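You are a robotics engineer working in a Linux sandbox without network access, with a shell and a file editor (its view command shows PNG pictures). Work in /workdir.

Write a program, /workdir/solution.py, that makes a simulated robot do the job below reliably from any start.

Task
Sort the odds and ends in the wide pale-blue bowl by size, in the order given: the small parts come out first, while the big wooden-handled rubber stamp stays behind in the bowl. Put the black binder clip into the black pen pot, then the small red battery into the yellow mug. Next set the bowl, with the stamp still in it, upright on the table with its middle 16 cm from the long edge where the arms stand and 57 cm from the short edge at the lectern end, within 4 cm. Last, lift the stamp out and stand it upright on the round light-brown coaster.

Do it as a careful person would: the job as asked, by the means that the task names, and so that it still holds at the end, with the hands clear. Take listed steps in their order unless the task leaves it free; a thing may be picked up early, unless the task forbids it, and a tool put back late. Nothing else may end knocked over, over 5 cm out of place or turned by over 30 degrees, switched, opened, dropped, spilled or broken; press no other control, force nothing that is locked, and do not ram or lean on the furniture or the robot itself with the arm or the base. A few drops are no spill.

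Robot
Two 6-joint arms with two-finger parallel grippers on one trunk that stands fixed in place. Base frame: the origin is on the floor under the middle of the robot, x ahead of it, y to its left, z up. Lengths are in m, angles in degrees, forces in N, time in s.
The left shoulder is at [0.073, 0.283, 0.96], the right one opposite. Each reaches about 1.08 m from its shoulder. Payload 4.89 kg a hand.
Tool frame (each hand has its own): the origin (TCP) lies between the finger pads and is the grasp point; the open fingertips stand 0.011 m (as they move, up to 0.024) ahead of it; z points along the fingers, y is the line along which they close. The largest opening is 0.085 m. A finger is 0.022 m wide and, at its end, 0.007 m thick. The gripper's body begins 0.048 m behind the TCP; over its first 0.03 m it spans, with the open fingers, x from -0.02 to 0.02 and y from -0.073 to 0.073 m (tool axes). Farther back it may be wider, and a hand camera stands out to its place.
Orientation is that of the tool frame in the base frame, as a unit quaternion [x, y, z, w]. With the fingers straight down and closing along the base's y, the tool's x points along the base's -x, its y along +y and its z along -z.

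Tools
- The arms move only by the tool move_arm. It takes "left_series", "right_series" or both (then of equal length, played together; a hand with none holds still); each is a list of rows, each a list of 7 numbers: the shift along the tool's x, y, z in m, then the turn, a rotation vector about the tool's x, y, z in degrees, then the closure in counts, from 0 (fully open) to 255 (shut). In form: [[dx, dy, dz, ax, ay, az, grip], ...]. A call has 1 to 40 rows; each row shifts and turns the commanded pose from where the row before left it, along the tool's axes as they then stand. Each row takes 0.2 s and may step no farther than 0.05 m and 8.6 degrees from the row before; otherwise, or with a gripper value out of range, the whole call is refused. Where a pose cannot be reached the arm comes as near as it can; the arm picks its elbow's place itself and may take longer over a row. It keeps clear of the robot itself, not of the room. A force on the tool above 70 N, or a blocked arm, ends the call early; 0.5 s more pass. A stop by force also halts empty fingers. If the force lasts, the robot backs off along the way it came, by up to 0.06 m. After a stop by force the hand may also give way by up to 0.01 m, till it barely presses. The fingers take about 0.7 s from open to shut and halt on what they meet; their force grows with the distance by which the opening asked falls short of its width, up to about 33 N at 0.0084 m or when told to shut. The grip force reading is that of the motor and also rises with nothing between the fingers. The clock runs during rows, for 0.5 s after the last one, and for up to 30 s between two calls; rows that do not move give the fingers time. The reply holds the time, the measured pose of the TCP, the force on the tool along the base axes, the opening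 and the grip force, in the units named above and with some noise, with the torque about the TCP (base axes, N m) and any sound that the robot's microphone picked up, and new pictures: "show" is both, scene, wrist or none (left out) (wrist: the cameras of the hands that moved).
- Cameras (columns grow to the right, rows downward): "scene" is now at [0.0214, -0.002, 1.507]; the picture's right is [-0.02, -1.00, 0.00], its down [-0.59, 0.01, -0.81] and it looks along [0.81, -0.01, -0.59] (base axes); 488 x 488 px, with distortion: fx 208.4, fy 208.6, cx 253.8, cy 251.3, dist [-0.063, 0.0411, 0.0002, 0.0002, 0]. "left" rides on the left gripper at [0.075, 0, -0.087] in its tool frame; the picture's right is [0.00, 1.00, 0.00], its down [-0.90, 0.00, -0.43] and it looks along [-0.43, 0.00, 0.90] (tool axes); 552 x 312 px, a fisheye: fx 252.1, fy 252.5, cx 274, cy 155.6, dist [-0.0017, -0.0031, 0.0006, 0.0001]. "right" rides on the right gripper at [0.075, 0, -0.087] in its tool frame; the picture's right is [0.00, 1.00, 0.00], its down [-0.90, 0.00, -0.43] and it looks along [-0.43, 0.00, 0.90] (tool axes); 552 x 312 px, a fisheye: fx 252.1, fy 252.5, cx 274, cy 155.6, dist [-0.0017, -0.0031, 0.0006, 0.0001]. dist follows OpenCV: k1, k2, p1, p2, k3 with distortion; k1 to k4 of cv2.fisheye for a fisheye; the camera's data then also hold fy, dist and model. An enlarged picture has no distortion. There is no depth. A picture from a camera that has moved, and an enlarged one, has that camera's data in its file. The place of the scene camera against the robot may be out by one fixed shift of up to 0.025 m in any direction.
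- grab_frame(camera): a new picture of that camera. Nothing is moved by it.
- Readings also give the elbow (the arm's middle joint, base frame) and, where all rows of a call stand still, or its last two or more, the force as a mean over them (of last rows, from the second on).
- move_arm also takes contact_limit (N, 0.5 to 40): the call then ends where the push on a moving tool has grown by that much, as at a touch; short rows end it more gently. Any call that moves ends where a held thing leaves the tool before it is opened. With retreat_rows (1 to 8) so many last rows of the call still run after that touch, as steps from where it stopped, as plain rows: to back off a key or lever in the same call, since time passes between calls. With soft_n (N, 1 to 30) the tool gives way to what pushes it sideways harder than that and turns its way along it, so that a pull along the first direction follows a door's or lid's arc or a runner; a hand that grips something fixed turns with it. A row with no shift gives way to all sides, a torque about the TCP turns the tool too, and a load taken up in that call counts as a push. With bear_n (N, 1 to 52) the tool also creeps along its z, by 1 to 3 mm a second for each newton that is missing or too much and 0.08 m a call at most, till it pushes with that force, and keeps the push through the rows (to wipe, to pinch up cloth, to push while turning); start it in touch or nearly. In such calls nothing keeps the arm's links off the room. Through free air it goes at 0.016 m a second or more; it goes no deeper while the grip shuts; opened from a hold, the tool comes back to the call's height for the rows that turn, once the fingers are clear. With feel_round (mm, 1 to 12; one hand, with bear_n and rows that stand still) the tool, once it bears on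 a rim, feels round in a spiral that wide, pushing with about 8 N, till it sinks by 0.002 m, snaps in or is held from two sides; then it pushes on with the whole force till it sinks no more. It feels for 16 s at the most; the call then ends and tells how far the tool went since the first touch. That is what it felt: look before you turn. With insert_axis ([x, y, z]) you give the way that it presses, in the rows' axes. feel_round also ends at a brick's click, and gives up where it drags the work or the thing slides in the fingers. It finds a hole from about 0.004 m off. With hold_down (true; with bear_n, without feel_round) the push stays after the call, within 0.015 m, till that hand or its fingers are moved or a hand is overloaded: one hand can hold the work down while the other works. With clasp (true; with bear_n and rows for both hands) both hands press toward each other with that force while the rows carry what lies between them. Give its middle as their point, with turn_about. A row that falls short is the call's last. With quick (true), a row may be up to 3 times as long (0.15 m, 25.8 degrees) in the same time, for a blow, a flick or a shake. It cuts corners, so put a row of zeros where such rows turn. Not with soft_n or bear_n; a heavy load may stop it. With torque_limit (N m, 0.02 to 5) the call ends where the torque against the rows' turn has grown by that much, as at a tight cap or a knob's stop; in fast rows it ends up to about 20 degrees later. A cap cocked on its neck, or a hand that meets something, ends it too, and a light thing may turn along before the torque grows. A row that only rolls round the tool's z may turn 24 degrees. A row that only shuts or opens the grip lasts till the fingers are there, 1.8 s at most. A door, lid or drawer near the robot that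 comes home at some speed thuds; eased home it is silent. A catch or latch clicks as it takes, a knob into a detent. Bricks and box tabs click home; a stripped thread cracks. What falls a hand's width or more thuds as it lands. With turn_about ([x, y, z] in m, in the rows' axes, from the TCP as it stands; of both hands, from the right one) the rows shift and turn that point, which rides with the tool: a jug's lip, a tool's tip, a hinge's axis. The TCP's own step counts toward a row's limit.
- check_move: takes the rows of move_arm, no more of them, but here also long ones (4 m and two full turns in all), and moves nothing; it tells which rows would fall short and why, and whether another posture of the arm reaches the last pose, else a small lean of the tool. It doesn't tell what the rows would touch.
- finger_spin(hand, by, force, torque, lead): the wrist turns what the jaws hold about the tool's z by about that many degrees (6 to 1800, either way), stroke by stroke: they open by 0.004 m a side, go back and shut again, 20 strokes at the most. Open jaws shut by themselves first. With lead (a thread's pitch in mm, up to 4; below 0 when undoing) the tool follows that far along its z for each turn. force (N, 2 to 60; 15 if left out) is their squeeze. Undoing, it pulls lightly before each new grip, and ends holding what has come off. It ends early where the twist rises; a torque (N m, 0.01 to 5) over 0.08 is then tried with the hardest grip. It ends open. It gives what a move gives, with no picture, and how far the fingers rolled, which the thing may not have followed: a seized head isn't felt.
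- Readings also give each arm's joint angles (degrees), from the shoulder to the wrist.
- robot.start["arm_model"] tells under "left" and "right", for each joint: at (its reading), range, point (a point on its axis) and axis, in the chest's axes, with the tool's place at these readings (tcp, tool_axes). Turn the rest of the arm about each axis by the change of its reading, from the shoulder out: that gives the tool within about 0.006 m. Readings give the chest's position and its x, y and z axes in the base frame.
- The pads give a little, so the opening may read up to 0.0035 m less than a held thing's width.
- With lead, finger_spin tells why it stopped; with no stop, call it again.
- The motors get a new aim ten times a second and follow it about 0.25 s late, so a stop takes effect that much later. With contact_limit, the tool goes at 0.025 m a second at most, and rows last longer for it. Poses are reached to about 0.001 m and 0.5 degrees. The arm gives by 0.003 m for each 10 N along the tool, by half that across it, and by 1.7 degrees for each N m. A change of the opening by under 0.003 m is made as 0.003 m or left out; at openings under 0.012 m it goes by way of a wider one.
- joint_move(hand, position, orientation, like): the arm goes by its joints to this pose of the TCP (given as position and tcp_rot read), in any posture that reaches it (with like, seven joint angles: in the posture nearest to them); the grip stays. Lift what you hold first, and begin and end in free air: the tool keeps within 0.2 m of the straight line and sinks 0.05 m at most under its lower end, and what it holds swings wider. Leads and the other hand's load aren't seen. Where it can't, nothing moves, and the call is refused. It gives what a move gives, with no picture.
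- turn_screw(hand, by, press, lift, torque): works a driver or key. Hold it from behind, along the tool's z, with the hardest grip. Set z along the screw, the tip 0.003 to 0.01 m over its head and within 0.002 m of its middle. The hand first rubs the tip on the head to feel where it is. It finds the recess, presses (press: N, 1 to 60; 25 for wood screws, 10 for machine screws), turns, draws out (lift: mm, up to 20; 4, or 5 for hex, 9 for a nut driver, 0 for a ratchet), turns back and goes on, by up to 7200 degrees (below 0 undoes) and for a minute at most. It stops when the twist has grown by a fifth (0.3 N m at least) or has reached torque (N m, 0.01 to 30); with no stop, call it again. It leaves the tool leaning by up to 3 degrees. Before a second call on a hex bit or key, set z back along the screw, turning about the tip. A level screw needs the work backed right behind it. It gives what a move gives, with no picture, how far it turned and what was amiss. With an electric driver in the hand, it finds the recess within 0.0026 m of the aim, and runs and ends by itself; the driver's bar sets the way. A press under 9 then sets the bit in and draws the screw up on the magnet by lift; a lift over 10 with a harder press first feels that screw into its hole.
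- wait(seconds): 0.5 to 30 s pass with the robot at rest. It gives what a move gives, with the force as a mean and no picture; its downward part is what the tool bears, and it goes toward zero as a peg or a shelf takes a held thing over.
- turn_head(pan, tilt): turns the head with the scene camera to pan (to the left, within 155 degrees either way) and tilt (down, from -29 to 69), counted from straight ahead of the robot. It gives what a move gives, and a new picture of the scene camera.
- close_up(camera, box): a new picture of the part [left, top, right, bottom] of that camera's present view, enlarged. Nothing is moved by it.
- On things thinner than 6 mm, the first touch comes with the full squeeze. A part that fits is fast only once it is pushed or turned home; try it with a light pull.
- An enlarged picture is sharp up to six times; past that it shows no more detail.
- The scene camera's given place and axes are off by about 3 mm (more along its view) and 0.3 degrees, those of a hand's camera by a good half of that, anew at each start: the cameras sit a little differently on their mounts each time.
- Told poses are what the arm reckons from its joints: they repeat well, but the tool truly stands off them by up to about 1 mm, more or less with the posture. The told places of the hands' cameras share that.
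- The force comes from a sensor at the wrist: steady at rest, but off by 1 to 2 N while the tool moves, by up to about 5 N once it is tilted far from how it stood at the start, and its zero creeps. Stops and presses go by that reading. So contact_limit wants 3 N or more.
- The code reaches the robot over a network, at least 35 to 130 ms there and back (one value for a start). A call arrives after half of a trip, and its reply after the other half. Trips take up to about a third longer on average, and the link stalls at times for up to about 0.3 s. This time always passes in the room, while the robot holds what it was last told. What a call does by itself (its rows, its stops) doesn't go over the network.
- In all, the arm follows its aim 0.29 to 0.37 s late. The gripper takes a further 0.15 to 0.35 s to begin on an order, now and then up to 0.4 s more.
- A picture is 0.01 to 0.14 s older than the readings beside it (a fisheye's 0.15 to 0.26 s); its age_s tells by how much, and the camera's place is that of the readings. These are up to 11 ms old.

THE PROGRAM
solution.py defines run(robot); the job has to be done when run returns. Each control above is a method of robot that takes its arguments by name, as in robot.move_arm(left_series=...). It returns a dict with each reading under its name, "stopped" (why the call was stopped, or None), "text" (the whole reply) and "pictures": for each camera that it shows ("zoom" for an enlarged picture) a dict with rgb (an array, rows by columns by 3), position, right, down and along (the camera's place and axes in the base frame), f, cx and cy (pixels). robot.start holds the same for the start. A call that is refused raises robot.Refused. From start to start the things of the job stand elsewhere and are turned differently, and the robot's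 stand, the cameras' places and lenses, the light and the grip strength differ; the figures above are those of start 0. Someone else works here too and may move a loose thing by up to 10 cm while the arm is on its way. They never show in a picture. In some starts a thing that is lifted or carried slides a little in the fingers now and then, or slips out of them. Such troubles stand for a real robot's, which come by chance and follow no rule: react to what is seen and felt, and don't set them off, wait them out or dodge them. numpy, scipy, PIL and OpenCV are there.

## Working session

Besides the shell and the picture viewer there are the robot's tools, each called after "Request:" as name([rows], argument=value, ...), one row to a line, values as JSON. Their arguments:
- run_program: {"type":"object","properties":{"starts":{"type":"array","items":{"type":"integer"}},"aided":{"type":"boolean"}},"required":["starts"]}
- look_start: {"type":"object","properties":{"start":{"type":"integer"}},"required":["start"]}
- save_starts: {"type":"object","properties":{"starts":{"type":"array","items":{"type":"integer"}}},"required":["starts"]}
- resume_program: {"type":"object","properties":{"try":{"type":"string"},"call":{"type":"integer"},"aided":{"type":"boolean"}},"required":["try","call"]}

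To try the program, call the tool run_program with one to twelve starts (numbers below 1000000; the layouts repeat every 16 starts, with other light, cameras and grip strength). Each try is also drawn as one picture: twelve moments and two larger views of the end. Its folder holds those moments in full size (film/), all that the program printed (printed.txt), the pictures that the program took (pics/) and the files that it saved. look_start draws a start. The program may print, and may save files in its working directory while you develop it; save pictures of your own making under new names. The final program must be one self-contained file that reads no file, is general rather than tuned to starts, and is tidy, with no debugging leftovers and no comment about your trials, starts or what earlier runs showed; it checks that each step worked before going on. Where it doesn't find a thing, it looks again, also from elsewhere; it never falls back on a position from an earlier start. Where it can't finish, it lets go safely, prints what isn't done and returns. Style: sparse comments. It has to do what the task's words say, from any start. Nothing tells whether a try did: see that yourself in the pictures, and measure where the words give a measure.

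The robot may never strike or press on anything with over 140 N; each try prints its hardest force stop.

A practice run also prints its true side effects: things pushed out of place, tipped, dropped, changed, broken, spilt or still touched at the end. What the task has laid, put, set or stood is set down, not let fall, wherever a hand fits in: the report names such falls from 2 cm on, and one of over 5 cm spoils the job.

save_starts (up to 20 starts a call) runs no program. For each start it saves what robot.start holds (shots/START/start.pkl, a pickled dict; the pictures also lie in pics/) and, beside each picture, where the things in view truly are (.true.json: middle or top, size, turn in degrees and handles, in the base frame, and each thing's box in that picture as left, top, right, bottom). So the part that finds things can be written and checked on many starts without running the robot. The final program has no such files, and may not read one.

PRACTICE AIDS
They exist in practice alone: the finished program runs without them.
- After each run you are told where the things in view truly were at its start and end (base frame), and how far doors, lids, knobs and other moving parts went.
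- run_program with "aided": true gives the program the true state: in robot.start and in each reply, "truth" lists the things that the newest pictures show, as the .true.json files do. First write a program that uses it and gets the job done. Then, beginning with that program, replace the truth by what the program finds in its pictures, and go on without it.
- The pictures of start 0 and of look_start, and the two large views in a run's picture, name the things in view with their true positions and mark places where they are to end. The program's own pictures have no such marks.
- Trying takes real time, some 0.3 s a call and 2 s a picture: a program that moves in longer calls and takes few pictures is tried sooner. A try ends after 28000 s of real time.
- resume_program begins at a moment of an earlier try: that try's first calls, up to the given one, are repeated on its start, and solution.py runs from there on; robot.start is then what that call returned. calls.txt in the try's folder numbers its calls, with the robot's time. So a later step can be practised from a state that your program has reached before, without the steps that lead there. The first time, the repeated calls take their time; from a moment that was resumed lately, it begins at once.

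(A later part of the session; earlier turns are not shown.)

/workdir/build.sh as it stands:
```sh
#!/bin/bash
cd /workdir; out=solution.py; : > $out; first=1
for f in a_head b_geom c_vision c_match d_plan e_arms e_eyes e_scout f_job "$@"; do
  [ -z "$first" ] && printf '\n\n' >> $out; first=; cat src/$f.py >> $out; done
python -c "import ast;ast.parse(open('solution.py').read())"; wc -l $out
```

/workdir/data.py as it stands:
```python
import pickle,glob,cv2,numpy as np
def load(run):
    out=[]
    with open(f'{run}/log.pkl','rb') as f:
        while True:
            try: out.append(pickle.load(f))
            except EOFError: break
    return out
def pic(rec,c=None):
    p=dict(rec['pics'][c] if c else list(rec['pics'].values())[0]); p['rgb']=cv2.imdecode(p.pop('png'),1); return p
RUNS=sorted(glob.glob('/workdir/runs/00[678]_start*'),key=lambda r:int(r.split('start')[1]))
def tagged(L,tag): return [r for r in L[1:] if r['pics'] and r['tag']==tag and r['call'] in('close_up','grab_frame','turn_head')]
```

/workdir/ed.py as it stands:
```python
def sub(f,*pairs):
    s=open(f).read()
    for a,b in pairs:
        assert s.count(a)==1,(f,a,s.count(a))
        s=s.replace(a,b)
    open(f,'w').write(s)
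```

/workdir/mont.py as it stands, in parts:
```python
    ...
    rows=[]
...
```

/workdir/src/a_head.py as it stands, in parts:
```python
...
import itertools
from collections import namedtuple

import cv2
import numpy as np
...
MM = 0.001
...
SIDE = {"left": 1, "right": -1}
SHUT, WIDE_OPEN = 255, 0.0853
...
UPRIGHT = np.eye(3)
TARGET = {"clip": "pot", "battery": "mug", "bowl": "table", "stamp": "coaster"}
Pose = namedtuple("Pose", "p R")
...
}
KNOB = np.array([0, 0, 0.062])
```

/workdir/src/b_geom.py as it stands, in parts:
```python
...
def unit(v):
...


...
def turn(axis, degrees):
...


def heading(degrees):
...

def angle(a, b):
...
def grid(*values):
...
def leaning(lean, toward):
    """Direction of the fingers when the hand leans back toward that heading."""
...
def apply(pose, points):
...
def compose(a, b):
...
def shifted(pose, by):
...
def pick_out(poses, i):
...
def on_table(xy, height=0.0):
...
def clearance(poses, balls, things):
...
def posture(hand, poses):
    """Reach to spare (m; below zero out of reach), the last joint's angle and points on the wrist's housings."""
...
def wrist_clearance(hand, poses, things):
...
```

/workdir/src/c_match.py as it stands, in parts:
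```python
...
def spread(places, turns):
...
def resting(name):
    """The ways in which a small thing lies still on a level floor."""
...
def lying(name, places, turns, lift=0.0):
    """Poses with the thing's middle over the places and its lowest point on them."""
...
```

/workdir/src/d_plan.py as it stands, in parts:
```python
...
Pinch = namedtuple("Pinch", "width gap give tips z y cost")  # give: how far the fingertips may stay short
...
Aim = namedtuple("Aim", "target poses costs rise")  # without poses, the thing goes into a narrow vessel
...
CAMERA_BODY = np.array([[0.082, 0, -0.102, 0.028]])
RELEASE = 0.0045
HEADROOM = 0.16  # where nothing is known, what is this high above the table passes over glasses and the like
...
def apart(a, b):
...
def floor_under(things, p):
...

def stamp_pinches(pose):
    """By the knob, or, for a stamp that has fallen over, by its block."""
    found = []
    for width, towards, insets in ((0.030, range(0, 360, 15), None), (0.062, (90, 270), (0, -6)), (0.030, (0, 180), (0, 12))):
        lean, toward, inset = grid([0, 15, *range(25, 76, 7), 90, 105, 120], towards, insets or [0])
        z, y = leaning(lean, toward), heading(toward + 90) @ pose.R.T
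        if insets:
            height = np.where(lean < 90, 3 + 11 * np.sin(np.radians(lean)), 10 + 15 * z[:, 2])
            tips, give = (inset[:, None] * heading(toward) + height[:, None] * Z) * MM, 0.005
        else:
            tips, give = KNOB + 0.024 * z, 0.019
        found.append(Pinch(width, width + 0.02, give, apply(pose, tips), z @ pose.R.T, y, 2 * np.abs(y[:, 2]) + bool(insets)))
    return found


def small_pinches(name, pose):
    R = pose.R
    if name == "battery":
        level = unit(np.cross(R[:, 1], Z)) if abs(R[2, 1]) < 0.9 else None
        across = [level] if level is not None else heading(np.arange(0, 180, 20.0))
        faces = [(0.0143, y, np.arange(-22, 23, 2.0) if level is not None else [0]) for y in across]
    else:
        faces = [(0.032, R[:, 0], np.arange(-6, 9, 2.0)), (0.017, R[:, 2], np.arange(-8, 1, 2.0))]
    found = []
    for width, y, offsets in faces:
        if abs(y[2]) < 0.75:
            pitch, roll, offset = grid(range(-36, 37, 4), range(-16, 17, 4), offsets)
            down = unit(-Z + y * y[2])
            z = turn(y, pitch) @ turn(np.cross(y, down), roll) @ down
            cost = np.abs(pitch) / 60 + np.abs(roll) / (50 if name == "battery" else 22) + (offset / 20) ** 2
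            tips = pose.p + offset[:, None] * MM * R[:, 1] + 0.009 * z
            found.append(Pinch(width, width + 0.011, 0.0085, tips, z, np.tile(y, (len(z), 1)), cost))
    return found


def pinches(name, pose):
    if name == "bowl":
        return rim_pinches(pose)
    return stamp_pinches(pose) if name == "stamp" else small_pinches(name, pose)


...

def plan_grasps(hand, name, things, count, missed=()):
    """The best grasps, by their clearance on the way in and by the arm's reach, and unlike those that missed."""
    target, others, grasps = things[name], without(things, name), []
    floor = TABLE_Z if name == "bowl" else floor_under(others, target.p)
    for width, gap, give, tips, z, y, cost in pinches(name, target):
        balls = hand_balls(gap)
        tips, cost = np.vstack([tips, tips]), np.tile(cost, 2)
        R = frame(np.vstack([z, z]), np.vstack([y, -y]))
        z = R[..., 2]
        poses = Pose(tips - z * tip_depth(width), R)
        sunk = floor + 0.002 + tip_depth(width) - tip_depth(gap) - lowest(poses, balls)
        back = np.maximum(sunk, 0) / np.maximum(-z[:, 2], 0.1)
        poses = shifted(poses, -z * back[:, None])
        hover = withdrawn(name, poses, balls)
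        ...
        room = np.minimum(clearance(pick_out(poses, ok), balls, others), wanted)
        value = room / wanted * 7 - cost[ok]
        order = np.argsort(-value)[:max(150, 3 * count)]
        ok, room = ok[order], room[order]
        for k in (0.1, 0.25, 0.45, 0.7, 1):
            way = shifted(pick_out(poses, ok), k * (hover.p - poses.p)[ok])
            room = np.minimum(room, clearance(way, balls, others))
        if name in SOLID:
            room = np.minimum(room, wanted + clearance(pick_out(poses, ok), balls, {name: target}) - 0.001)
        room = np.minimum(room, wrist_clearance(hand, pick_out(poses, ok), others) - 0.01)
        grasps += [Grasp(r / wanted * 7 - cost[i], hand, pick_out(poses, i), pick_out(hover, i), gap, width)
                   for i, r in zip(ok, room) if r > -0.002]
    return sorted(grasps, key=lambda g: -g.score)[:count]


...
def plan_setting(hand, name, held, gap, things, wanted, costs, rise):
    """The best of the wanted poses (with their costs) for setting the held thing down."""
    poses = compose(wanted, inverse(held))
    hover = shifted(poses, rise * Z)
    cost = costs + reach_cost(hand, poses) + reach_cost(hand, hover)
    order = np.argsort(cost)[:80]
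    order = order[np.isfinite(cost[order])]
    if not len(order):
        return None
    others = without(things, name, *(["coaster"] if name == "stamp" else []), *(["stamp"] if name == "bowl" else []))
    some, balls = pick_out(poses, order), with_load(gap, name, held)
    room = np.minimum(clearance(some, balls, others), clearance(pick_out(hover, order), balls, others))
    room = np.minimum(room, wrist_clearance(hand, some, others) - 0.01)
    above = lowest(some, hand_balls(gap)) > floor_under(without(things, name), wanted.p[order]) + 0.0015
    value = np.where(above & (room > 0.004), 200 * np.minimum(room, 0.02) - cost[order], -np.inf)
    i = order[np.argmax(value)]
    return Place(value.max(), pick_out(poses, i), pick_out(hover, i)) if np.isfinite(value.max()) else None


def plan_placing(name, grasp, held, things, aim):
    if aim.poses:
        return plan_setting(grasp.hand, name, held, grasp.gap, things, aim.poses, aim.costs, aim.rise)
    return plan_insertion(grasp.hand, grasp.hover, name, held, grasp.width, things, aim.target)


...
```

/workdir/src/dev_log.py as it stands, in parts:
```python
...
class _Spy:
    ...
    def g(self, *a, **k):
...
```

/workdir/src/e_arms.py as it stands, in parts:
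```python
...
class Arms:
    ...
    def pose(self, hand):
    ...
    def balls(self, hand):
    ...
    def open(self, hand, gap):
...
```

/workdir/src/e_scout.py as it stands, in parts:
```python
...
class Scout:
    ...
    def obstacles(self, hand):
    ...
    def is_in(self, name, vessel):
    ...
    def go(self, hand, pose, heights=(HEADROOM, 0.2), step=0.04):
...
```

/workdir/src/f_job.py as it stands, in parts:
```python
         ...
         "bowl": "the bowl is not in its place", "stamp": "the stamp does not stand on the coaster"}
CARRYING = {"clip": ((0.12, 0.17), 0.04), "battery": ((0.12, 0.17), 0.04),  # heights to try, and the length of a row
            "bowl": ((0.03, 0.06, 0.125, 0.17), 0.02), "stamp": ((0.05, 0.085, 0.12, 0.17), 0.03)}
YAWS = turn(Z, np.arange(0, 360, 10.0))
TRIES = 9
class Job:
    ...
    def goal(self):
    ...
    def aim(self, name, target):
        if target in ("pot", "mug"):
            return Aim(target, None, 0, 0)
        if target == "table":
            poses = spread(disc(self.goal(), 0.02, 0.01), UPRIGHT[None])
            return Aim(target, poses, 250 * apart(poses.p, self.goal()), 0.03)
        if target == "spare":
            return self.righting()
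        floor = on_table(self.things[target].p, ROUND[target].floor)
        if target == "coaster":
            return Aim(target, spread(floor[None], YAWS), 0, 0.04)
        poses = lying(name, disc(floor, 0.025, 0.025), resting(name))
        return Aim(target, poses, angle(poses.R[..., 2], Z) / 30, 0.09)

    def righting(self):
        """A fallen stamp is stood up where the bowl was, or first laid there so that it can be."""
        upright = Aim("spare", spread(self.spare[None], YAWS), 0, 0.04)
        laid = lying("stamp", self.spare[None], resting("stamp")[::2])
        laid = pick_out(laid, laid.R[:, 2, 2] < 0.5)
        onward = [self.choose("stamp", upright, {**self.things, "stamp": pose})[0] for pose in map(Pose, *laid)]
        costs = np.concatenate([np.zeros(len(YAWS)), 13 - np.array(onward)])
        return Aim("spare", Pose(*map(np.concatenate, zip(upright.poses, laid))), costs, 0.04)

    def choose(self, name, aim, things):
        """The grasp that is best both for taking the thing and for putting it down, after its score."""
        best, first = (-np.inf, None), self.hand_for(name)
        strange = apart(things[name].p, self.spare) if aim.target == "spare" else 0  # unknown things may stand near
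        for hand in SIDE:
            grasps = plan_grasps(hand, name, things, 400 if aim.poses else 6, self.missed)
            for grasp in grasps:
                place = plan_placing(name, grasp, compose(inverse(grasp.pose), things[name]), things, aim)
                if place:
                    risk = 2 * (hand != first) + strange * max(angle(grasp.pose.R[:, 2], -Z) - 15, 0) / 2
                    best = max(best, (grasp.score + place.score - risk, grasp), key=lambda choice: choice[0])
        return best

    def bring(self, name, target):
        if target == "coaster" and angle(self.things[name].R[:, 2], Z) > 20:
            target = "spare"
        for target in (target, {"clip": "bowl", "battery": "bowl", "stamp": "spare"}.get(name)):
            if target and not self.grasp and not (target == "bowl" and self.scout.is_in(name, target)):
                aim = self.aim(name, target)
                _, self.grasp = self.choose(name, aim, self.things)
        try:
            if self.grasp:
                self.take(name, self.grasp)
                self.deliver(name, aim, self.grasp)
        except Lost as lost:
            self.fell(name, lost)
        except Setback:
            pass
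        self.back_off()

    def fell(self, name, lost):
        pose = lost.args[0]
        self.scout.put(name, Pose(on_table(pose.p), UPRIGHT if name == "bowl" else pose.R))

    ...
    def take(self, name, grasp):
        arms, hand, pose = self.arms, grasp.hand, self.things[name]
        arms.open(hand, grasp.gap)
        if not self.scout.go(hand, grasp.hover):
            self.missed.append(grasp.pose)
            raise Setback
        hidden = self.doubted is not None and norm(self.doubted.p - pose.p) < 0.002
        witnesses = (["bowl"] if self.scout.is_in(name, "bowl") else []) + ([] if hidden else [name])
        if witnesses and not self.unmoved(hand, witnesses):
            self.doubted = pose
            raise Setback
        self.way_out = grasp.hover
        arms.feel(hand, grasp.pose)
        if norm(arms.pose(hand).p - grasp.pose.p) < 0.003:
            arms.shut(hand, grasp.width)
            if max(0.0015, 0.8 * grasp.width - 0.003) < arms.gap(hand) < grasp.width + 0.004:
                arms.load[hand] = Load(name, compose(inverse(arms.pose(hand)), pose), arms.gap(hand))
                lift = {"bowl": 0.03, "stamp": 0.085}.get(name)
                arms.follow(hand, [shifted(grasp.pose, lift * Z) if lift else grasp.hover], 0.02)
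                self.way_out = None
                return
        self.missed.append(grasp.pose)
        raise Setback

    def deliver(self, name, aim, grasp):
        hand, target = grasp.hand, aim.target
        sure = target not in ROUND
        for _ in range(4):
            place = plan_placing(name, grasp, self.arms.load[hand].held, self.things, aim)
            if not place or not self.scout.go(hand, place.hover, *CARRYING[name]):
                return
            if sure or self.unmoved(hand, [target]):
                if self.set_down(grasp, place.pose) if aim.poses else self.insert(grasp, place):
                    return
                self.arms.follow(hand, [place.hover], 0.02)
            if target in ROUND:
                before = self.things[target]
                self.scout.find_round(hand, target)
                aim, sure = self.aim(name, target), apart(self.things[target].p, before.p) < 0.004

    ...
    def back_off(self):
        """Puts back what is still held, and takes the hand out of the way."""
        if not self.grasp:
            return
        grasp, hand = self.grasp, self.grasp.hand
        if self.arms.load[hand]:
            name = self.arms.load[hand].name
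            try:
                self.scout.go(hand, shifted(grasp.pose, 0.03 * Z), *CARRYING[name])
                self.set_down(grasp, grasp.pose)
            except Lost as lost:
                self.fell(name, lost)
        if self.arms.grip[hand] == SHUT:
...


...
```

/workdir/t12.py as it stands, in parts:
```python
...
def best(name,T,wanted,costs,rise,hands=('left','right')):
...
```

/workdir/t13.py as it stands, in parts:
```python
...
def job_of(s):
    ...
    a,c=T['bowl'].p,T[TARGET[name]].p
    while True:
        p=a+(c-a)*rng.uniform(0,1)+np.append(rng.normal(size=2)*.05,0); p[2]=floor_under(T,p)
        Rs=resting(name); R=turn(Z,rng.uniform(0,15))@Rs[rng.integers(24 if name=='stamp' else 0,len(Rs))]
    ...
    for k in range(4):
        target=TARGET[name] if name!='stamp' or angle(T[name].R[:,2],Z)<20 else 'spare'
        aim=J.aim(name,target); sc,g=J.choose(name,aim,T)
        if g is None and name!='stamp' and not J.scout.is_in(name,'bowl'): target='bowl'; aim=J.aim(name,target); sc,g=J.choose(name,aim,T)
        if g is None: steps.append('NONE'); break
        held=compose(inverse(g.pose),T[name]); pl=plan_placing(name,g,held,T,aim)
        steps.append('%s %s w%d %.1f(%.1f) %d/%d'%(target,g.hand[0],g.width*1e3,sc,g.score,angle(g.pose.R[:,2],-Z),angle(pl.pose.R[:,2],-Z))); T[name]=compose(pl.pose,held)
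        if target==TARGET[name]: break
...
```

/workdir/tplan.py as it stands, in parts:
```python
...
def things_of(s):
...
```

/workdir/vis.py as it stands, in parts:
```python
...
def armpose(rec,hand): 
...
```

```bash
cd /workdir && cat > t14.py <<'EOF'
from t13 import *
J,T,b=job_of(0); T.pop('clip'); T.pop('battery'); T['bowl']=Pose(b+[-.11,.21,0],UPRIGHT)
T['stamp']=Pose(b,UPRIGHT); aim=J.righting(); print(np.round(aim.costs[36:],0))
for xy in ((.93,.05),(1.0,.0),(1.02,.12),(1.06,.1),(1.1,.2)):
  for tip in (turn(X,90.),turn(Y,105.)):
    out=[]
    for h in range(0,360,45):
        R=turn(Z,h-np.degrees(np.arctan2(tip[1,2],tip[0,2])))@tip; p=on_table(xy); p[2]=floor_under(T,p); T['stamp']=pick_out(lying('stamp',p[None],R[None]),0)
        n=sum(len(plan_grasps(hand,'stamp',T,400)) for hand in SIDE); sc,g=J.choose('stamp',aim,T)
        out.append('%3d:%3d %5.1f'%(h,n,sc))
    print(xy,' | '.join(out))
EOF
python t14.py
```

```text
[11. inf inf inf inf inf  8. 11.  9.  9.  7. 11. inf inf inf 12. 24. 12. 12. 11. 12. 18. inf inf]
(0.93, 0.05)   0: 14  -2.6 |  45:  8  -3.7 |  90:  5  -0.9 | 135: 10  -0.1 | 180: 60   3.0 | 225: 55   4.4 | 270: 11  -0.6 | 315:  8  -1.6
(0.93, 0.05)   0:  4  -3.1 |  45:  2  -6.6 |  90:  8  -2.0 | 135: 16  -0.7 | 180: 59  -0.6 | 225: 55   1.0 | 270: 16  -3.3 | 315:  6  -3.2
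(1.0, 0.0)   0:  0  -inf |  45:  0  -inf |  90:  0  -inf | 135: 31   1.6 | 180: 35   3.0 | 225:  8   1.2 | 270:  0  -inf | 315:  0  -inf
(1.0, 0.0)   0:  0  -inf |  45:  0  -inf |  90:  3  -inf | 135: 31  -2.5 | 180: 47  -1.0 | 225: 18  -4.9 | 270:  0  -inf | 315:  0  -inf
(1.02, 0.12)   0:  0  -inf |  45:  0  -inf |  90:  0  -inf | 135:  0  -inf | 180:  0  -inf | 225:  2  -9.0 | 270:  0  -inf | 315:  0  -inf
(1.02, 0.12)   0:  0  -inf |  45:  0  -inf |  90:  0  -inf | 135:  0  -inf | 180:  0  -inf | 225:  2 -14.1 | 270:  0  -inf | 315:  0  -inf
(1.06, 0.1)   0:  0  -inf |  45:  0  -inf |  90:  0  -inf | 135:  0  -inf | 180:  2  -5.0 | 225:  0  -inf | 270:  0  -inf | 315:  0  -inf
(1.06, 0.1)   0:  0  -inf |  45:  0  -inf |  90:  0  -inf | 135:  0  -inf | 180:  4  -7.3 | 225:  0  -inf | 270:  0  -inf | 315:  0  -inf
(1.1, 0.2)   0:  0  -inf |  45:  0  -inf |  90:  0  -inf | 135:  5   0.9 | 180:  0  -inf | 225:  0  -inf | 270:  0  -inf | 315:  0  -inf
(1.1, 0.2)   0:  0  -inf |  45:  0  -inf |  90:  0  -inf | 135: 10  -3.6 | 180:  0  -inf | 225:  0  -inf | 270:  0  -inf | 315:  0  -inf
```

```bash
cd /workdir && cat > t15.py <<'EOF'
from vis import *
import sys
np.set_printoptions(precision=3,suppress=True)
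for d in sorted(sum([glob.glob(f'runs/{p}*') for p in sys.argv[1:]],[])):
    try: L=load(d)
    except Exception: continue
    for i,r in enumerate(L):
        if 'left the tool' in (r['reply'].get('stopped') or ''):
            hand='left' if 'left_series' in r['kw'] else 'right'; P=armpose(r,hand); q=next(x for x in L[:i][::-1] if hand+'_position' in x['reply']); Q=armpose(q,hand)
            name=next((n for n in('clip','battery','stamp','bowl') if n in r['tag']),'clip'); T=L[min(i+4,len(L)-1)].get('truth') or {}
            t=T.get(name,{}) if isinstance(T,dict) else {}
            print(d[5:],i,r['tag'],r['reply']['stopped'][11:17],'from',Q.p,'at',P.p,'z',np.round(P.R[:,2],2),'gap',r['reply'][hand+'_finger_gap'],'->',t.get('centre'),t.get('yaw'),t.get('tilt'))
EOF
python t15.py 007 008 010 011 012
```

```text
007_start4 51 shut battery row 5  from [0.793 0.01  0.782] at [0.799 0.005 0.867] z [-0.07  0.07 -0.99] gap 0.0 -> [0.773, 0.011, 0.761] -145.0 90
007_start4 93 shut stamp row 7  from [0.731 0.258 0.824] at [0.73  0.258 0.902] z [-0.56 -0.08 -0.82] gap 0.0101 -> [0.727, 0.295, 0.791] 0.0 44
008_start10 31 hover pot row 8  from [0.875 0.411 0.902] at [0.874 0.411 0.834] z [ 0. -0. -1.] gap 0.0212 -> [0.867, 0.412, 0.762] 51.0 0
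010_start4 109 take battery row 6  from [0.792 0.01  0.782] at [0.799 0.006 0.864] z [-0.07  0.07 -0.99] gap 0.0 -> [0.78, 0.025, 0.761] -167.0 90
012_start22 26 insert  row 5  from [0.919 0.417 0.903] at [0.918 0.417 0.85 ] z [-0.  0. -1.] gap 0.002 -> [0.909, 0.426, 0.779] -58.0 97
012_start22 46 take battery row 6  from [0.841 0.012 0.781] at [0.841 0.007 0.863] z [ 0.    0.07 -1.  ] gap 0.0 -> [0.841, 0.026, 0.761] 0.0 90
012_start22 102 deliver stamp coaster row 14 from [0.776 0.256 0.901] at [1.016 0.122 0.865] z [ 0.47 -0.33 -0.82] gap 0.0 -> [1.093, 0.204, 0.774] -178.0 105
012_start23 32 deliver clip pot row 9  from [0.8   0.147 0.878] at [0.819 0.43  0.903] z [ 0.01 -0.02 -1.  ] gap 0.0036 -> [0.797, 0.397, 0.758] 5.0 0
012_start23 68 take battery row 6  from [0.793 0.06  0.782] at [0.798 0.056 0.864] z [-0.07  0.07 -1.  ] gap 0.0 -> [0.785, 0.066, 0.761] 7.0 90
012_start23 127 deliver stamp coaster row 12 from [0.713 0.32  0.901] at [0.873 0.253 0.899] z [-0.01 -0.17 -0.99] gap 0.0 -> [0.845, 0.398, 0.765] -27.0 90
012_start29 46 take battery row 9  from [0.792 0.013 0.782] at [0.799 0.005 0.881] z [-0.07  0.07 -0.99] gap 0.0 -> [0.788, 0.028, 0.761] -117.0 90
```

```bash
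cd /workdir && cat > /tmp/e1.py <<'EOF'
from ed import sub
s=open('src/d_plan.py').read()
a=s.index('def stamp_pinches('); b=s.index('def small_pinches(')
s=s[:a]+'''def face_pinches(width, gap, give, y, points, depth, pitches, rolls, costs):
    """Pinches across two faces with the normal y, the fingertips going that deep past each of the points."""
    if abs(y[2]) > 0.75:
        return []
    pitch, roll, i = grid(pitches, rolls, range(len(points)))
    down, i = unit(-Z + y * y[2]), i.astype(int)
    z = turn(y, pitch) @ turn(np.cross(y, down), roll) @ down
    cost = np.abs(pitch) / 60 + np.abs(roll) * (0.015 + width) + costs[i]
    return [Pinch(width, gap, give, points[i] + depth * z, z, np.tile(y, (len(z), 1)), cost)]


def stamp_pinches(pose):
    """By the knob, or, where the stamp has fallen over, by its block too."""
    fallen = pose.R[2, 2] < 0.9
    lean, toward = grid([0, 15, *range(25, 150 if fallen else 70, 8)], range(0, 360, 15))
    z, y = leaning(lean, toward) @ pose.R.T, heading(toward + 90) @ pose.R.T
    found = [Pinch(0.030, 0.05, 0.019, apply(pose, KNOB + 0.024 * z @ pose.R), z, y, 2 * np.abs(y[:, 2]))]
    for axis, width, *spots in BLOCK_FACES if fallen else []:
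        points = apply(pose, np.column_stack(grid(*spots)) * MM)
        found += face_pinches(width, width + 0.016, 0.004, pose.R[:, axis], points, 0.007,
                              range(-63, 64, 7), (-14, 0, 14), np.full(len(points), 0.5))
    return found


'''+s[b:]
a=s.index('    found = []\n    for width, y, offsets in faces:'); b=s.index('def pinches(')
s=s[:a]+'''    return [pinch for width, y, offsets in faces
            for pinch in face_pinches(width, width + 0.011, 0.0085, y, pose.p + offsets[:, None] * MM * R[:, 1], 0.009,
                                      range(-48, 49, 4), range(-16, 17, 4), (offsets / 20) ** 2)]


'''+s[b:]
open('src/d_plan.py','w').write(s)
sub('src/d_plan.py',
('if level is not None else [0])','if level is not None else np.zeros(1))'),
('''            room = np.minimum(room, wanted + clearance(pick_out(poses, ok), balls, {name: target}) - 0.001)
''','''            room = np.minimum(room, 10 * clearance(pick_out(poses, ok), balls, {name: target}) - 0.003)
'''))
sub('src/a_head.py',('''KNOB = np.array([0, 0, 0.062])''','''KNOB = np.array([0, 0, 0.062])
# The stamp's block: closing axis, width, and where (x, y, z in mm) the pads may take it.
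BLOCK_FACES = [(0, 0.062, [0], [-4, 4], [9, 15]), (1, 0.030, [-19, 0, 19], [0], [9, 15]), (2, 0.017, [-22, 22], [-3, 3], [8.5])]'''))
sub('src/f_job.py',
('''            for grasp in grasps:
                place''','''            for grasp in grasps:
                if aim.poses and grasp.score + BEST_PLACE - np.min(aim.costs) <= best[0]:
                    break
                place'''),
('''                    risk = 2 * (hand != first) + strange * max(angle(grasp.pose.R[:, 2], -Z) - 15, 0) / 2
''','''                    risk = 2 * (hand != first) + strange * max(angle(grasp.pose.R[:, 2], -Z) - 15, 0) / 2
                    risk += Rotation.from_matrix(grasp.pose.R.T @ place.pose.R).magnitude() / 3
'''),
('        for hand in SIDE:\n            grasps = plan_grasps(hand, name, things, 400 if aim.poses else 6, self.missed)\n            for grasp in grasps:','        for hand in sorted(SIDE, key=lambda other: other != first):\n            for grasp in plan_grasps(hand, name, things, 500 if aim.poses else 6, self.missed):'))
sub('src/d_plan.py',('200 * np.minimum(room, 0.02) - cost[order]','BEST_PLACE * np.minimum(room / 0.02, 1) - cost[order]'),('RELEASE = 0.0045','RELEASE, BEST_PLACE = 0.0045, 4'))
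EOF
PYTHONPATH=. python /tmp/e1.py; time python t14.py
```

```text
[13. 17. inf inf inf inf 10. 14. 10. 10.  8. 12. inf inf inf 14. 21. 14. 14. 12. 16. 21. inf inf]
(0.93, 0.05)   0:179  -1.2 |  45:198  -0.9 |  90:166  -0.2 | 135:188   0.9 | 180:202   2.0 | 225:209   3.2 | 270:171   1.2 | 315:188   0.4
(0.93, 0.05)   0:294  -4.2 |  45:292  -4.1 |  90:220  -3.8 | 135:344  -1.8 | 180:480  -1.6 | 225:466   0.1 | 270:256  -2.4 | 315:228  -2.9
(1.0, 0.0)   0: 50  -8.6 |  45: 42  -2.9 |  90: 72  -3.2 | 135: 71   0.8 | 180: 62   2.0 | 225: 39   0.3 | 270: 50  -3.1 | 315: 40  -5.8
(1.0, 0.0)   0:142  -7.6 |  45: 63  -6.8 |  90: 72  -5.9 | 135:175  -4.2 | 180:209  -2.9 | 225:130  -4.0 | 270: 75  -5.2 | 315: 77  -7.4
(1.02, 0.12)   0:  0  -inf |  45:  2 -11.2 |  90:  0  -inf | 135:  3  -8.7 | 180:  0  -inf | 225:  5  -8.8 | 270:  0  -inf | 315:  3  -8.1
(1.02, 0.12)   0: 10 -10.6 |  45: 11  -7.8 |  90:  7  -6.9 | 135: 17  -5.6 | 180: 18  -5.6 | 225: 28  -3.3 | 270: 10  -6.0 | 315: 19  -5.3
(1.06, 0.1)   0:  1 -21.5 |  45:  1 -14.8 |  90:  2 -20.8 | 135:  1  -9.9 | 180:  2 -10.3 | 225:  1 -14.2 | 270:  0  -inf | 315:  0  -inf
(1.06, 0.1)   0:  6 -22.4 |  45:  2 -19.4 |  90: 11 -10.8 | 135: 12  -7.5 | 180: 13  -8.0 | 225:  6 -11.3 | 270:  2 -22.3 | 315:  5 -18.3
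(1.1, 0.2)   0:  0  -inf |  45: 12 -10.9 |  90:  0  -inf | 135:  6  -0.0 | 180:  0  -inf | 225: 10 -10.9 | 270:  0  -inf | 315:  0  -inf
(1.1, 0.2)   0:  0  -inf |  45:  6 -13.0 |  90:  6 -15.5 | 135: 32  -4.1 | 180:  0  -inf | 225: 20 -10.2 | 270:  0  -inf | 315: 11 -16.3
real	1m1.636s
user	1m0.450s
sys	0m1.066s
```

```bash
cd /workdir && (python t13.py stamp 0 30 > /tmp/a.txt &  python t13.py battery 1 40 > /tmp/b.txt; python t13.py clip 1 40 > /tmp/c.txt; wait); cat /tmp/a.txt | cut -c1-150; echo; for f in b c; do awk '/NONE|bowl| -[0-9.]*\(-|\([0-2]\./' /tmp/$f.txt; echo; done
```

```text
Still running in the background as job /tmp/bash_jobs.1000/06969d91a012 (pid 3530).
```

```bash
cd /workdir; wc -l /tmp/[abc].txt; cat /tmp/a.txt | cut -c1-150; tail -3 /tmp/b.txt /tmp/c.txt; ps aux | grep t13 | head
```

```text
  21 /tmp/a.txt
  40 /tmp/b.txt
  40 /tmp/c.txt
 101 total
13 [0.8, 0.24] tilt 105  cl 10 spare l w17 -1.3(6.5) 14/14 | spare l w30 1.8(2.8) 47/57 | coaster l w30 11.0(7.0) 24/24 63s
10 [0.9, 0.12] tilt 105  cl 100 spare l w30 0.0(6.3) 7/6 | spare l w30 3.1(1.8) 55/49 | coaster l w30 11.0(7.0) 24/24 61s
4 [0.57, 0.25] tilt 105  cl 19 spare l w17 -1.7(6.5) 14/14 | spare l w30 1.1(3.9) 42/63 | coaster l w30 10.5(6.7) 32/32 53s
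13 [0.93, 0.2] tilt 89  cl 100 spare l w17 1.5(6.0) 14/14 | spare l w30 4.8(2.2) 48/41 | coaster l w30 10.8(7.0) 25/25 50s
6 [0.81, 0.15] tilt 105  cl 34 spare l w30 -0.3(6.5) 0/0 | spare l w30 2.8(1.8) 56/48 | coaster l w30 10.1(6.8) 32/32 42s
10 [0.87, 0.13] tilt 105  cl 100 spare l w17 0.5(6.5) 14/14 | spare l w30 3.1(1.8) 55/49 | coaster l w30 11.0(7.0) 25/25 51s
8 [1.01, 0.08] tilt 89  cl 100 spare l w62 -5.7(5.1) 27/27 | spare l w62 1.8(3.6) 34/55 | coaster l w30 8.7(6.8) 32/32 33s
1 [0.86, 0.17] tilt 89  cl 20 spare l w17 -0.0(5.1) 15/15 | spare l w30 4.7(3.5) 40/49 | coaster l w30 7.1(6.1) 41/41 36s
11 [0.88, 0.16] tilt 105  cl 100 spare l w17 -1.5(6.3) 14/14 | spare l w30 1.1(3.9) 41/63 | coaster l w30 11.0(7.0) 24/24 48s
15 [1.06, 0.13] tilt 89  cl 100 spare l w17 -1.9(4.6) 27/27 | spare l w30 5.3(2.2) 48/40 | coaster l w30 11.0(7.0) 14/14 47s
0 [1.06, 0.09] tilt 89  cl 74 spare l w17 -19.8(-5.9) 37/37 | spare l w17 1.9(6.5) 0/0 | spare l w30 4.6(2.1) 49/40 | coaster l w30 7.5(6.2) 40/40 56s
1 [0.89, 0.11] tilt 89  cl 49 spare l w17 2.0(6.4) 0/0 | spare l w30 4.7(3.5) 40/49 | coaster l w30 7.1(6.1) 41/41 38s
2 [1.03, 0.1] tilt 105  cl 66 spare l w30 -2.4(5.5) 27/27 | spare l w30 3.1(1.8) 55/49 | coaster l w30 11.0(7.0) 25/25 49s
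1 [1.03, 0.1] tilt 105  cl 98 spare l w30 -7.9(4.5) 31/31 | spare l w30 -0.6(1.4) 48/56 | coaster l w30 7.1(6.1) 41/41 36s
6 [0.76, 0.26] tilt 105 in cl 16 spare l w30 -0.3(6.4) 0/0 | spare l w30 2.8(1.8) 56/48 | coaster l w30 10.1(6.8) 32/32 40s
0 [0.84, 0.11] tilt 89  cl 2 spare l w17 1.5(6.4) 0/0 | spare l w30 4.6(2.1) 48/41 | coaster l w30 7.5(6.2) 41/41 39s
0 [0.91, 0.04] tilt 89  cl 23 spare l w17 0.1(6.4) 7/7 | spare l w30 2.9(4.3) 32/56 | coaster l w30 7.4(6.1) 40/40 41s
3 [0.68, 0.31] tilt 105 in cl 4 spare l w30 1.0(6.5) 0/0 | spare l w30 4.2(2.9) 55/49 | coaster l w30 11.0(7.0) 14/14 62s
12 [0.87, 0.21] tilt 105  cl 100 spare l w30 -0.6(4.5) 41/63 | coaster l w30 11.0(7.0) 25/25 27s
10 [1.02, 0.15] tilt 89  cl 100 spare l w17 -1.2(3.7) 19/19 | spare l w30 5.3(2.2) 48/41 | coaster l w30 10.8(7.0) 25/25 54s
13 [0.7, 0.26] tilt 105 in cl 6 spare l w17 -1.3(6.5) 14/14 | spare l w30 1.8(2.8) 48/56 | coaster l w30 11.0(7.0) 25/24 53s
agent     3699  0.0  0.0   4320  2672 ?        S    01:41   0:00 grep t13tail: option used in invalid context -- 3
```

```bash
cd /workdir; kill -- -$(cat /tmp/bash_jobs.1000/06969d91a012/pid); for f in b c; do awk '/NONE|bowl|\(-|\([0-2]\./' /tmp/$f.txt; echo; head -5 /tmp/$f.txt; echo; done
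```

```text
7 [0.7, 0.05] tilt 0  cl 28 mug l w14 -5.0(-1.1) 31/7 3s
0 [0.78, -0.28] tilt 0  cl 7 NONE 2s
4 [0.74, -0.03] tilt 0  cl 12 NONE 7s
4 [0.68, -0.0] tilt 0  cl 24 mug r w14 -7.3(-2.4) 15/7 3s
9 [0.81, -0.14] tilt 0  cl 8 NONE 5s
4 [0.6, -0.06] tilt 0  cl 7 NONE 4s
14 [0.83, -0.04] tilt 0 in cl 5 mug r w14 -5.0(-0.1) 14/0 2s
4 [0.75, 0.05] tilt 0 in cl 3 mug r w14 -6.4(-1.5) 8/0 2s
11 [0.77, 0.03] tilt 0 in cl 10 mug r w14 -5.5(-0.7) 14/7 2s
4 [0.9, 0.05] tilt 0  cl 20 NONE 3s
3 [0.62, -0.0] tilt 0  cl 11 mug r w14 -8.6(-4.8) 31/7 2s
9 [0.77, -0.24] tilt 0  cl 1 NONE 3s
5 [0.68, 0.03] tilt 0  cl 18 mug l w14 -5.7(-1.7) 24/7 2s
0 [0.8, -0.07] tilt 0  cl 5 NONE 5s

7 [0.7, 0.05] tilt 0  cl 28 mug l w14 -5.0(-1.1) 31/7 3s
0 [0.78, -0.28] tilt 0  cl 7 NONE 2s
4 [0.74, -0.03] tilt 0  cl 12 NONE 7s
4 [0.68, -0.0] tilt 0  cl 24 mug r w14 -7.3(-2.4) 15/7 3s
15 [0.65, -0.21] tilt 0  cl 7 mug r w14 0.5(5.2) 15/7 2s

5 [0.76, 0.06] tilt 101 in cl 3 NONE 2s
4 [0.84, 0.38] tilt 0  cl 0 pot l w32 -5.4(1.4) 17/23 1s
0 [0.96, 0.08] tilt 0  cl 36 pot l w32 -5.3(2.4) 15/15 1s
0 [0.94, -0.06] tilt 0  cl 10 NONE 1s
2 [0.81, 0.08] tilt 0 in cl 2 NONE 1s

7 [0.84, 0.42] tilt 101  cl 33 pot l w32 1.0(6.7) 0/0 1s
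13 [0.9, 0.27] tilt 0  cl 64 pot l w32 0.5(6.7) 0/0 1s
4 [0.83, 0.21] tilt 101  cl 70 pot l w32 0.8(6.7) 0/0 1s
4 [0.83, 0.31] tilt 101  cl 75 pot l w32 1.0(6.7) 0/0 1s
5 [0.91, 0.19] tilt 101  cl 86 pot l w32 1.0(6.7) 0/0 1s
```

```bash
cd /workdir && cat > /tmp/e1.py <<'EOF'
from ed import sub
s=open('src/f_job.py').read()
a=s.index('    def bring(self'); b=s.index('    def fell(')
s=s[:a]+'''    def plan(self, name, target):
        """The aim and the grasp; what lies awkwardly is first put where it can be taken anew."""
        fallen = target == "coaster" and angle(self.things[name].R[:, 2], Z) > 20
        aim = self.aim(name, "spare" if fallen else target)
        _, grasp = self.choose(name, aim, self.things)
        if aim.target in DETOUR and (not grasp or grasp.score < 0):
            detour = self.aim(name, DETOUR[aim.target])
            _, other = self.choose(name, detour, self.things)
            if other and (not grasp or other.score > grasp.score + 3):
                return detour, other
        return aim, grasp

    def bring(self, name, target):
        aim, self.grasp = self.plan(name, target)
        try:
            if self.grasp:
                self.take(name, self.grasp)
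                self.deliver(name, aim, self.grasp)
        except Lost as lost:
            self.fell(name, lost)
        except Setback:
            pass
        self.back_off()

'''+s[b:]
open('src/f_job.py','w').write(s)
sub('src/f_job.py',
('''CARRYING = {"clip": ((0.12, 0.17), 0.04), "battery": ((0.12, 0.17), 0.04),  # heights to try, and the length of a row
            "bowl": ((0.03, 0.06, 0.125, 0.17), 0.02), "stamp": ((0.05, 0.085, 0.12, 0.17), 0.03)}
''','''DETOUR = {"pot": "bowl", "mug": "bowl", "coaster": "spare"}
CARRY_HEIGHTS = {"clip": (0.12, 0.17), "battery": (0.12, 0.17),
                 "bowl": (0.03, 0.06, 0.125, 0.17), "stamp": (0.028, 0.05, 0.08, 0.12, 0.17)}
'''),
('''            return self.righting()''','''            return self.righting'''),
('''    def righting(self):''','''    @cached_property
    def righting(self):'''),
('''        laid = lying("stamp", self.spare[None], resting("stamp")[::2])
        laid = pick_out(laid, laid.R[:, 2, 2] < 0.5)
        onward = [self.choose("stamp", upright, {**self.things, "stamp": pose})[0] for pose in map(Pose, *laid)]
        costs = np.concatenate([np.zeros(len(YAWS)), 13 - np.array(onward)])
        return Aim("spare", Pose(*map(np.concatenate, zip(upright.poses, laid))), costs, 0.04)
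''','''        laid = lying("stamp", self.spare[None], resting("stamp")[::2])
        laid = pick_out(laid, laid.R[:, 2, 2] < 0.5)
        onward = [self.choose("stamp", upright, {**self.things, "stamp": pose})[0] for pose in map(Pose, *laid)]
        poses = Pose(*map(np.concatenate, zip(upright.poses, laid, Pose(laid.p, laid.R @ turn(Z, 180.0)))))
        return Aim("spare", poses, np.concatenate([np.zeros(len(YAWS)), 13 - np.array(onward * 2)]), 0.04)
'''),
('return Aim(target, spread(floor[None], YAWS), 0, 0.04)','return Aim(target, spread(floor[None], YAWS), 0, 0.025)'),
('''                lift = {"bowl": 0.03, "stamp": 0.085}.get(name)
''','''                lift = {"bowl": 0.03, "stamp": 0.078 if self.scout.is_in(name, "bowl") else 0.03}.get(name)
'''),
('''            if not place or not self.scout.go(hand, place.hover, *CARRYING[name]):
''','''            if not place or not self.carry(hand, place.hover):
'''),
('''                self.scout.go(hand, shifted(grasp.pose, 0.03 * Z), *CARRYING[name])
''','''                self.carry(hand, shifted(grasp.pose, 0.03 * Z))
'''),
('''    def deliver(self''','''    def carry(self, hand, goal):
        """Slowly and no higher than need be: past the bowl's rim, the stamp comes down to the table at once."""
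        name, held, _ = self.arms.load[hand]
        here, bowl, heights = self.arms.pose(hand), self.things["bowl"].p, CARRY_HEIGHTS[name]
        if name == "stamp" and apart(here.p, bowl) < 0.08 and apart(goal.p, bowl) > 0.2:
            outside = on_table(bowl + 0.145 * unit(on_table(goal.p) - bowl), heights[0])
            low, things = shifted(here, outside - compose(here, held).p), self.scout.obstacles(hand)
            room = min(clearance(low, self.arms.balls(hand), things), wrist_clearance(hand, low, things))
            if held_upright(here, held) and room > 0.018 and posture(hand, low).slack > 0:
                self.scout.go(hand, low, heights[2:], 0.022)
        return self.scout.go(hand, goal, heights, 0.022)

    def deliver(self'''),
('held_upright(here, held) and','compose(here, held).R[2, 2] > 0.9 and'))
sub('src/a_head.py',('from collections import namedtuple\n','from collections import namedtuple\nfrom functools import cached_property\n'))
sub('src/d_plan.py',
('''        faces = [(0.0143, y, np.arange(-22, 23, 2.0) if level is not None else np.zeros(1)) for y in across]
''','''        faces = [(0.0143, y, np.arange(-22, 23, 2.0) if level is not None else np.zeros(1)) for y in across]
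        faces.append((0.0495, R[:, 1], np.zeros(1)))
'''),
('''    if aim.poses:
        return plan_setting(grasp.hand, name, held, grasp.gap, things, aim.poses, aim.costs, aim.rise)
    return''','''    if aim.poses:
        return plan_setting(grasp.hand, name, held, grasp.gap, things, aim.poses, aim.costs, aim.rise)
    return'''),
('def plan_grasps(hand, name, things, count, missed=()):','def plan_grasps(hand, name, things, count, widest, missed):'),
('''    for width, gap, give, tips, z, y, cost in pinches(name, target):
''','''    for width, gap, give, tips, z, y, cost in (pinch for pinch in pinches(name, target) if pinch.width < widest):
'''))
sub('src/f_job.py',('plan_grasps(hand, name, things, 500 if aim.poses else 6, self.missed)','plan_grasps(hand, name, things, count, widest, self.missed)'),
('''        for hand in sorted(SIDE, key=lambda other: other != first):
            for grasp in plan''','''        count, widest = (500, WIDE_OPEN) if aim.poses else (6, 0.04)
        for hand in sorted(SIDE, key=lambda other: other != first):
            for grasp in plan'''))
s=open('t13.py').read()
a=s.index("        target=TARGET[name] if"); b=s.index("        if g is None: steps")
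s=s[:a]+"        aim,g=J.plan(name,TARGET[name]); target=aim.target; sc=0\n"+s[b:]
s=s.replace("steps.append('%s %s w%d %.1f(%.1f) %d/%d'%(target,g.hand[0],g.width*1e3,sc,","steps.append('%s %s w%d (%.1f) %d/%d'%(target,g.hand[0],g.width*1e3,")
s=s.replace("    while True:\n","    if name=='clip': T['battery']=things_of(s)['battery']\n    while True:\n")
open('t13.py','w').write(s)
EOF
PYTHONPATH=. python /tmp/e1.py; ./build.sh dev_log; timeout 500 python t13.py battery 1 60 | awk '/NONE|bowl|\(-|\([0-2]\./'
```

```text
1559 solution.py
7 [0.7, 0.05] tilt 0  cl 28 bowl l w49 (6.0) 11/11 | mug l w14 (3.4) 14/15 6s
0 [0.78, -0.28] tilt 0  cl 7 NONE 2s
4 [0.74, -0.03] tilt 0  cl 12 NONE 4s
4 [0.68, -0.0] tilt 0  cl 24 mug r w14 (-2.4) 15/7 4s
9 [0.81, -0.14] tilt 0  cl 8 NONE 3s
4 [0.6, -0.06] tilt 0  cl 7 NONE 2s
14 [0.83, -0.04] tilt 0 in cl 5 mug r w14 (-0.1) 14/0 6s
4 [0.75, 0.05] tilt 0 in cl 3 mug r w14 (-1.5) 8/0 8s
11 [0.77, 0.03] tilt 0 in cl 10 mug r w14 (-0.7) 14/7 8s
4 [0.9, 0.05] tilt 0  cl 20 NONE 2s
3 [0.62, -0.0] tilt 0  cl 11 bowl r w49 (-0.8) 15/15 | mug l w14 (3.4) 8/23 5s
9 [0.77, -0.24] tilt 0  cl 1 NONE 2s
5 [0.68, 0.03] tilt 0  cl 18 bowl l w49 (5.2) 16/16 | mug l w14 (3.4) 8/23 6s
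0 [0.8, -0.07] tilt 0  cl 5 NONE 3s
7 [0.67, -0.05] tilt 0  cl 6 NONE 2s
14 [0.76, -0.47] tilt 0  cl 7 mug r w14 (1.9) 27/7 1s
13 [0.74, -0.09] tilt 0  cl 7 mug r w14 (-1.7) 17/15 4s
8 [0.89, 0.02] tilt 0  cl 4 NONE 2s
5 [0.58, 0.01] tilt 0  cl 4 NONE 3s
```

```bash
cd /workdir && ls && cat build.sh && wc -l src/*
```

```text
base0.py
build.sh
cstat.py
data.py
ed.py
ev.py
gv.py
lay.py
mont.py
ov.py
pics
runs
rz.py
shots
show.py
sm.py
solution.py
src
start0
t1.py
t10.py
t11.py
t12.py
t13.py
t14.py
t15.py
t2.py
t3.py
t4.py
t5.py
t6.py
t7.py
t8.py
t9.py
tplan.py
tune.py
v
vis.py
yz.py
#!/bin/bash
cd /workdir; out=solution.py; : > $out; first=1
for f in a_head b_geom c_vision c_match d_plan e_arms e_eyes e_scout f_job "$@"; do
  [ -z "$first" ] && printf '\n\n' >> $out; first=; cat src/$f.py >> $out; done
python -c "import ast;ast.parse(open('solution.py').read())"; wc -l $out
   42 src/a_head.py
  206 src/b_geom.py
  175 src/c_match.py
  171 src/c_vision.py
  256 src/d_plan.py
   83 src/dev_log.py
   86 src/e_arms.py
   46 src/e_eyes.py
  203 src/e_scout.py
  273 src/f_job.py
  114 src/stage1.py
 1655 total
```

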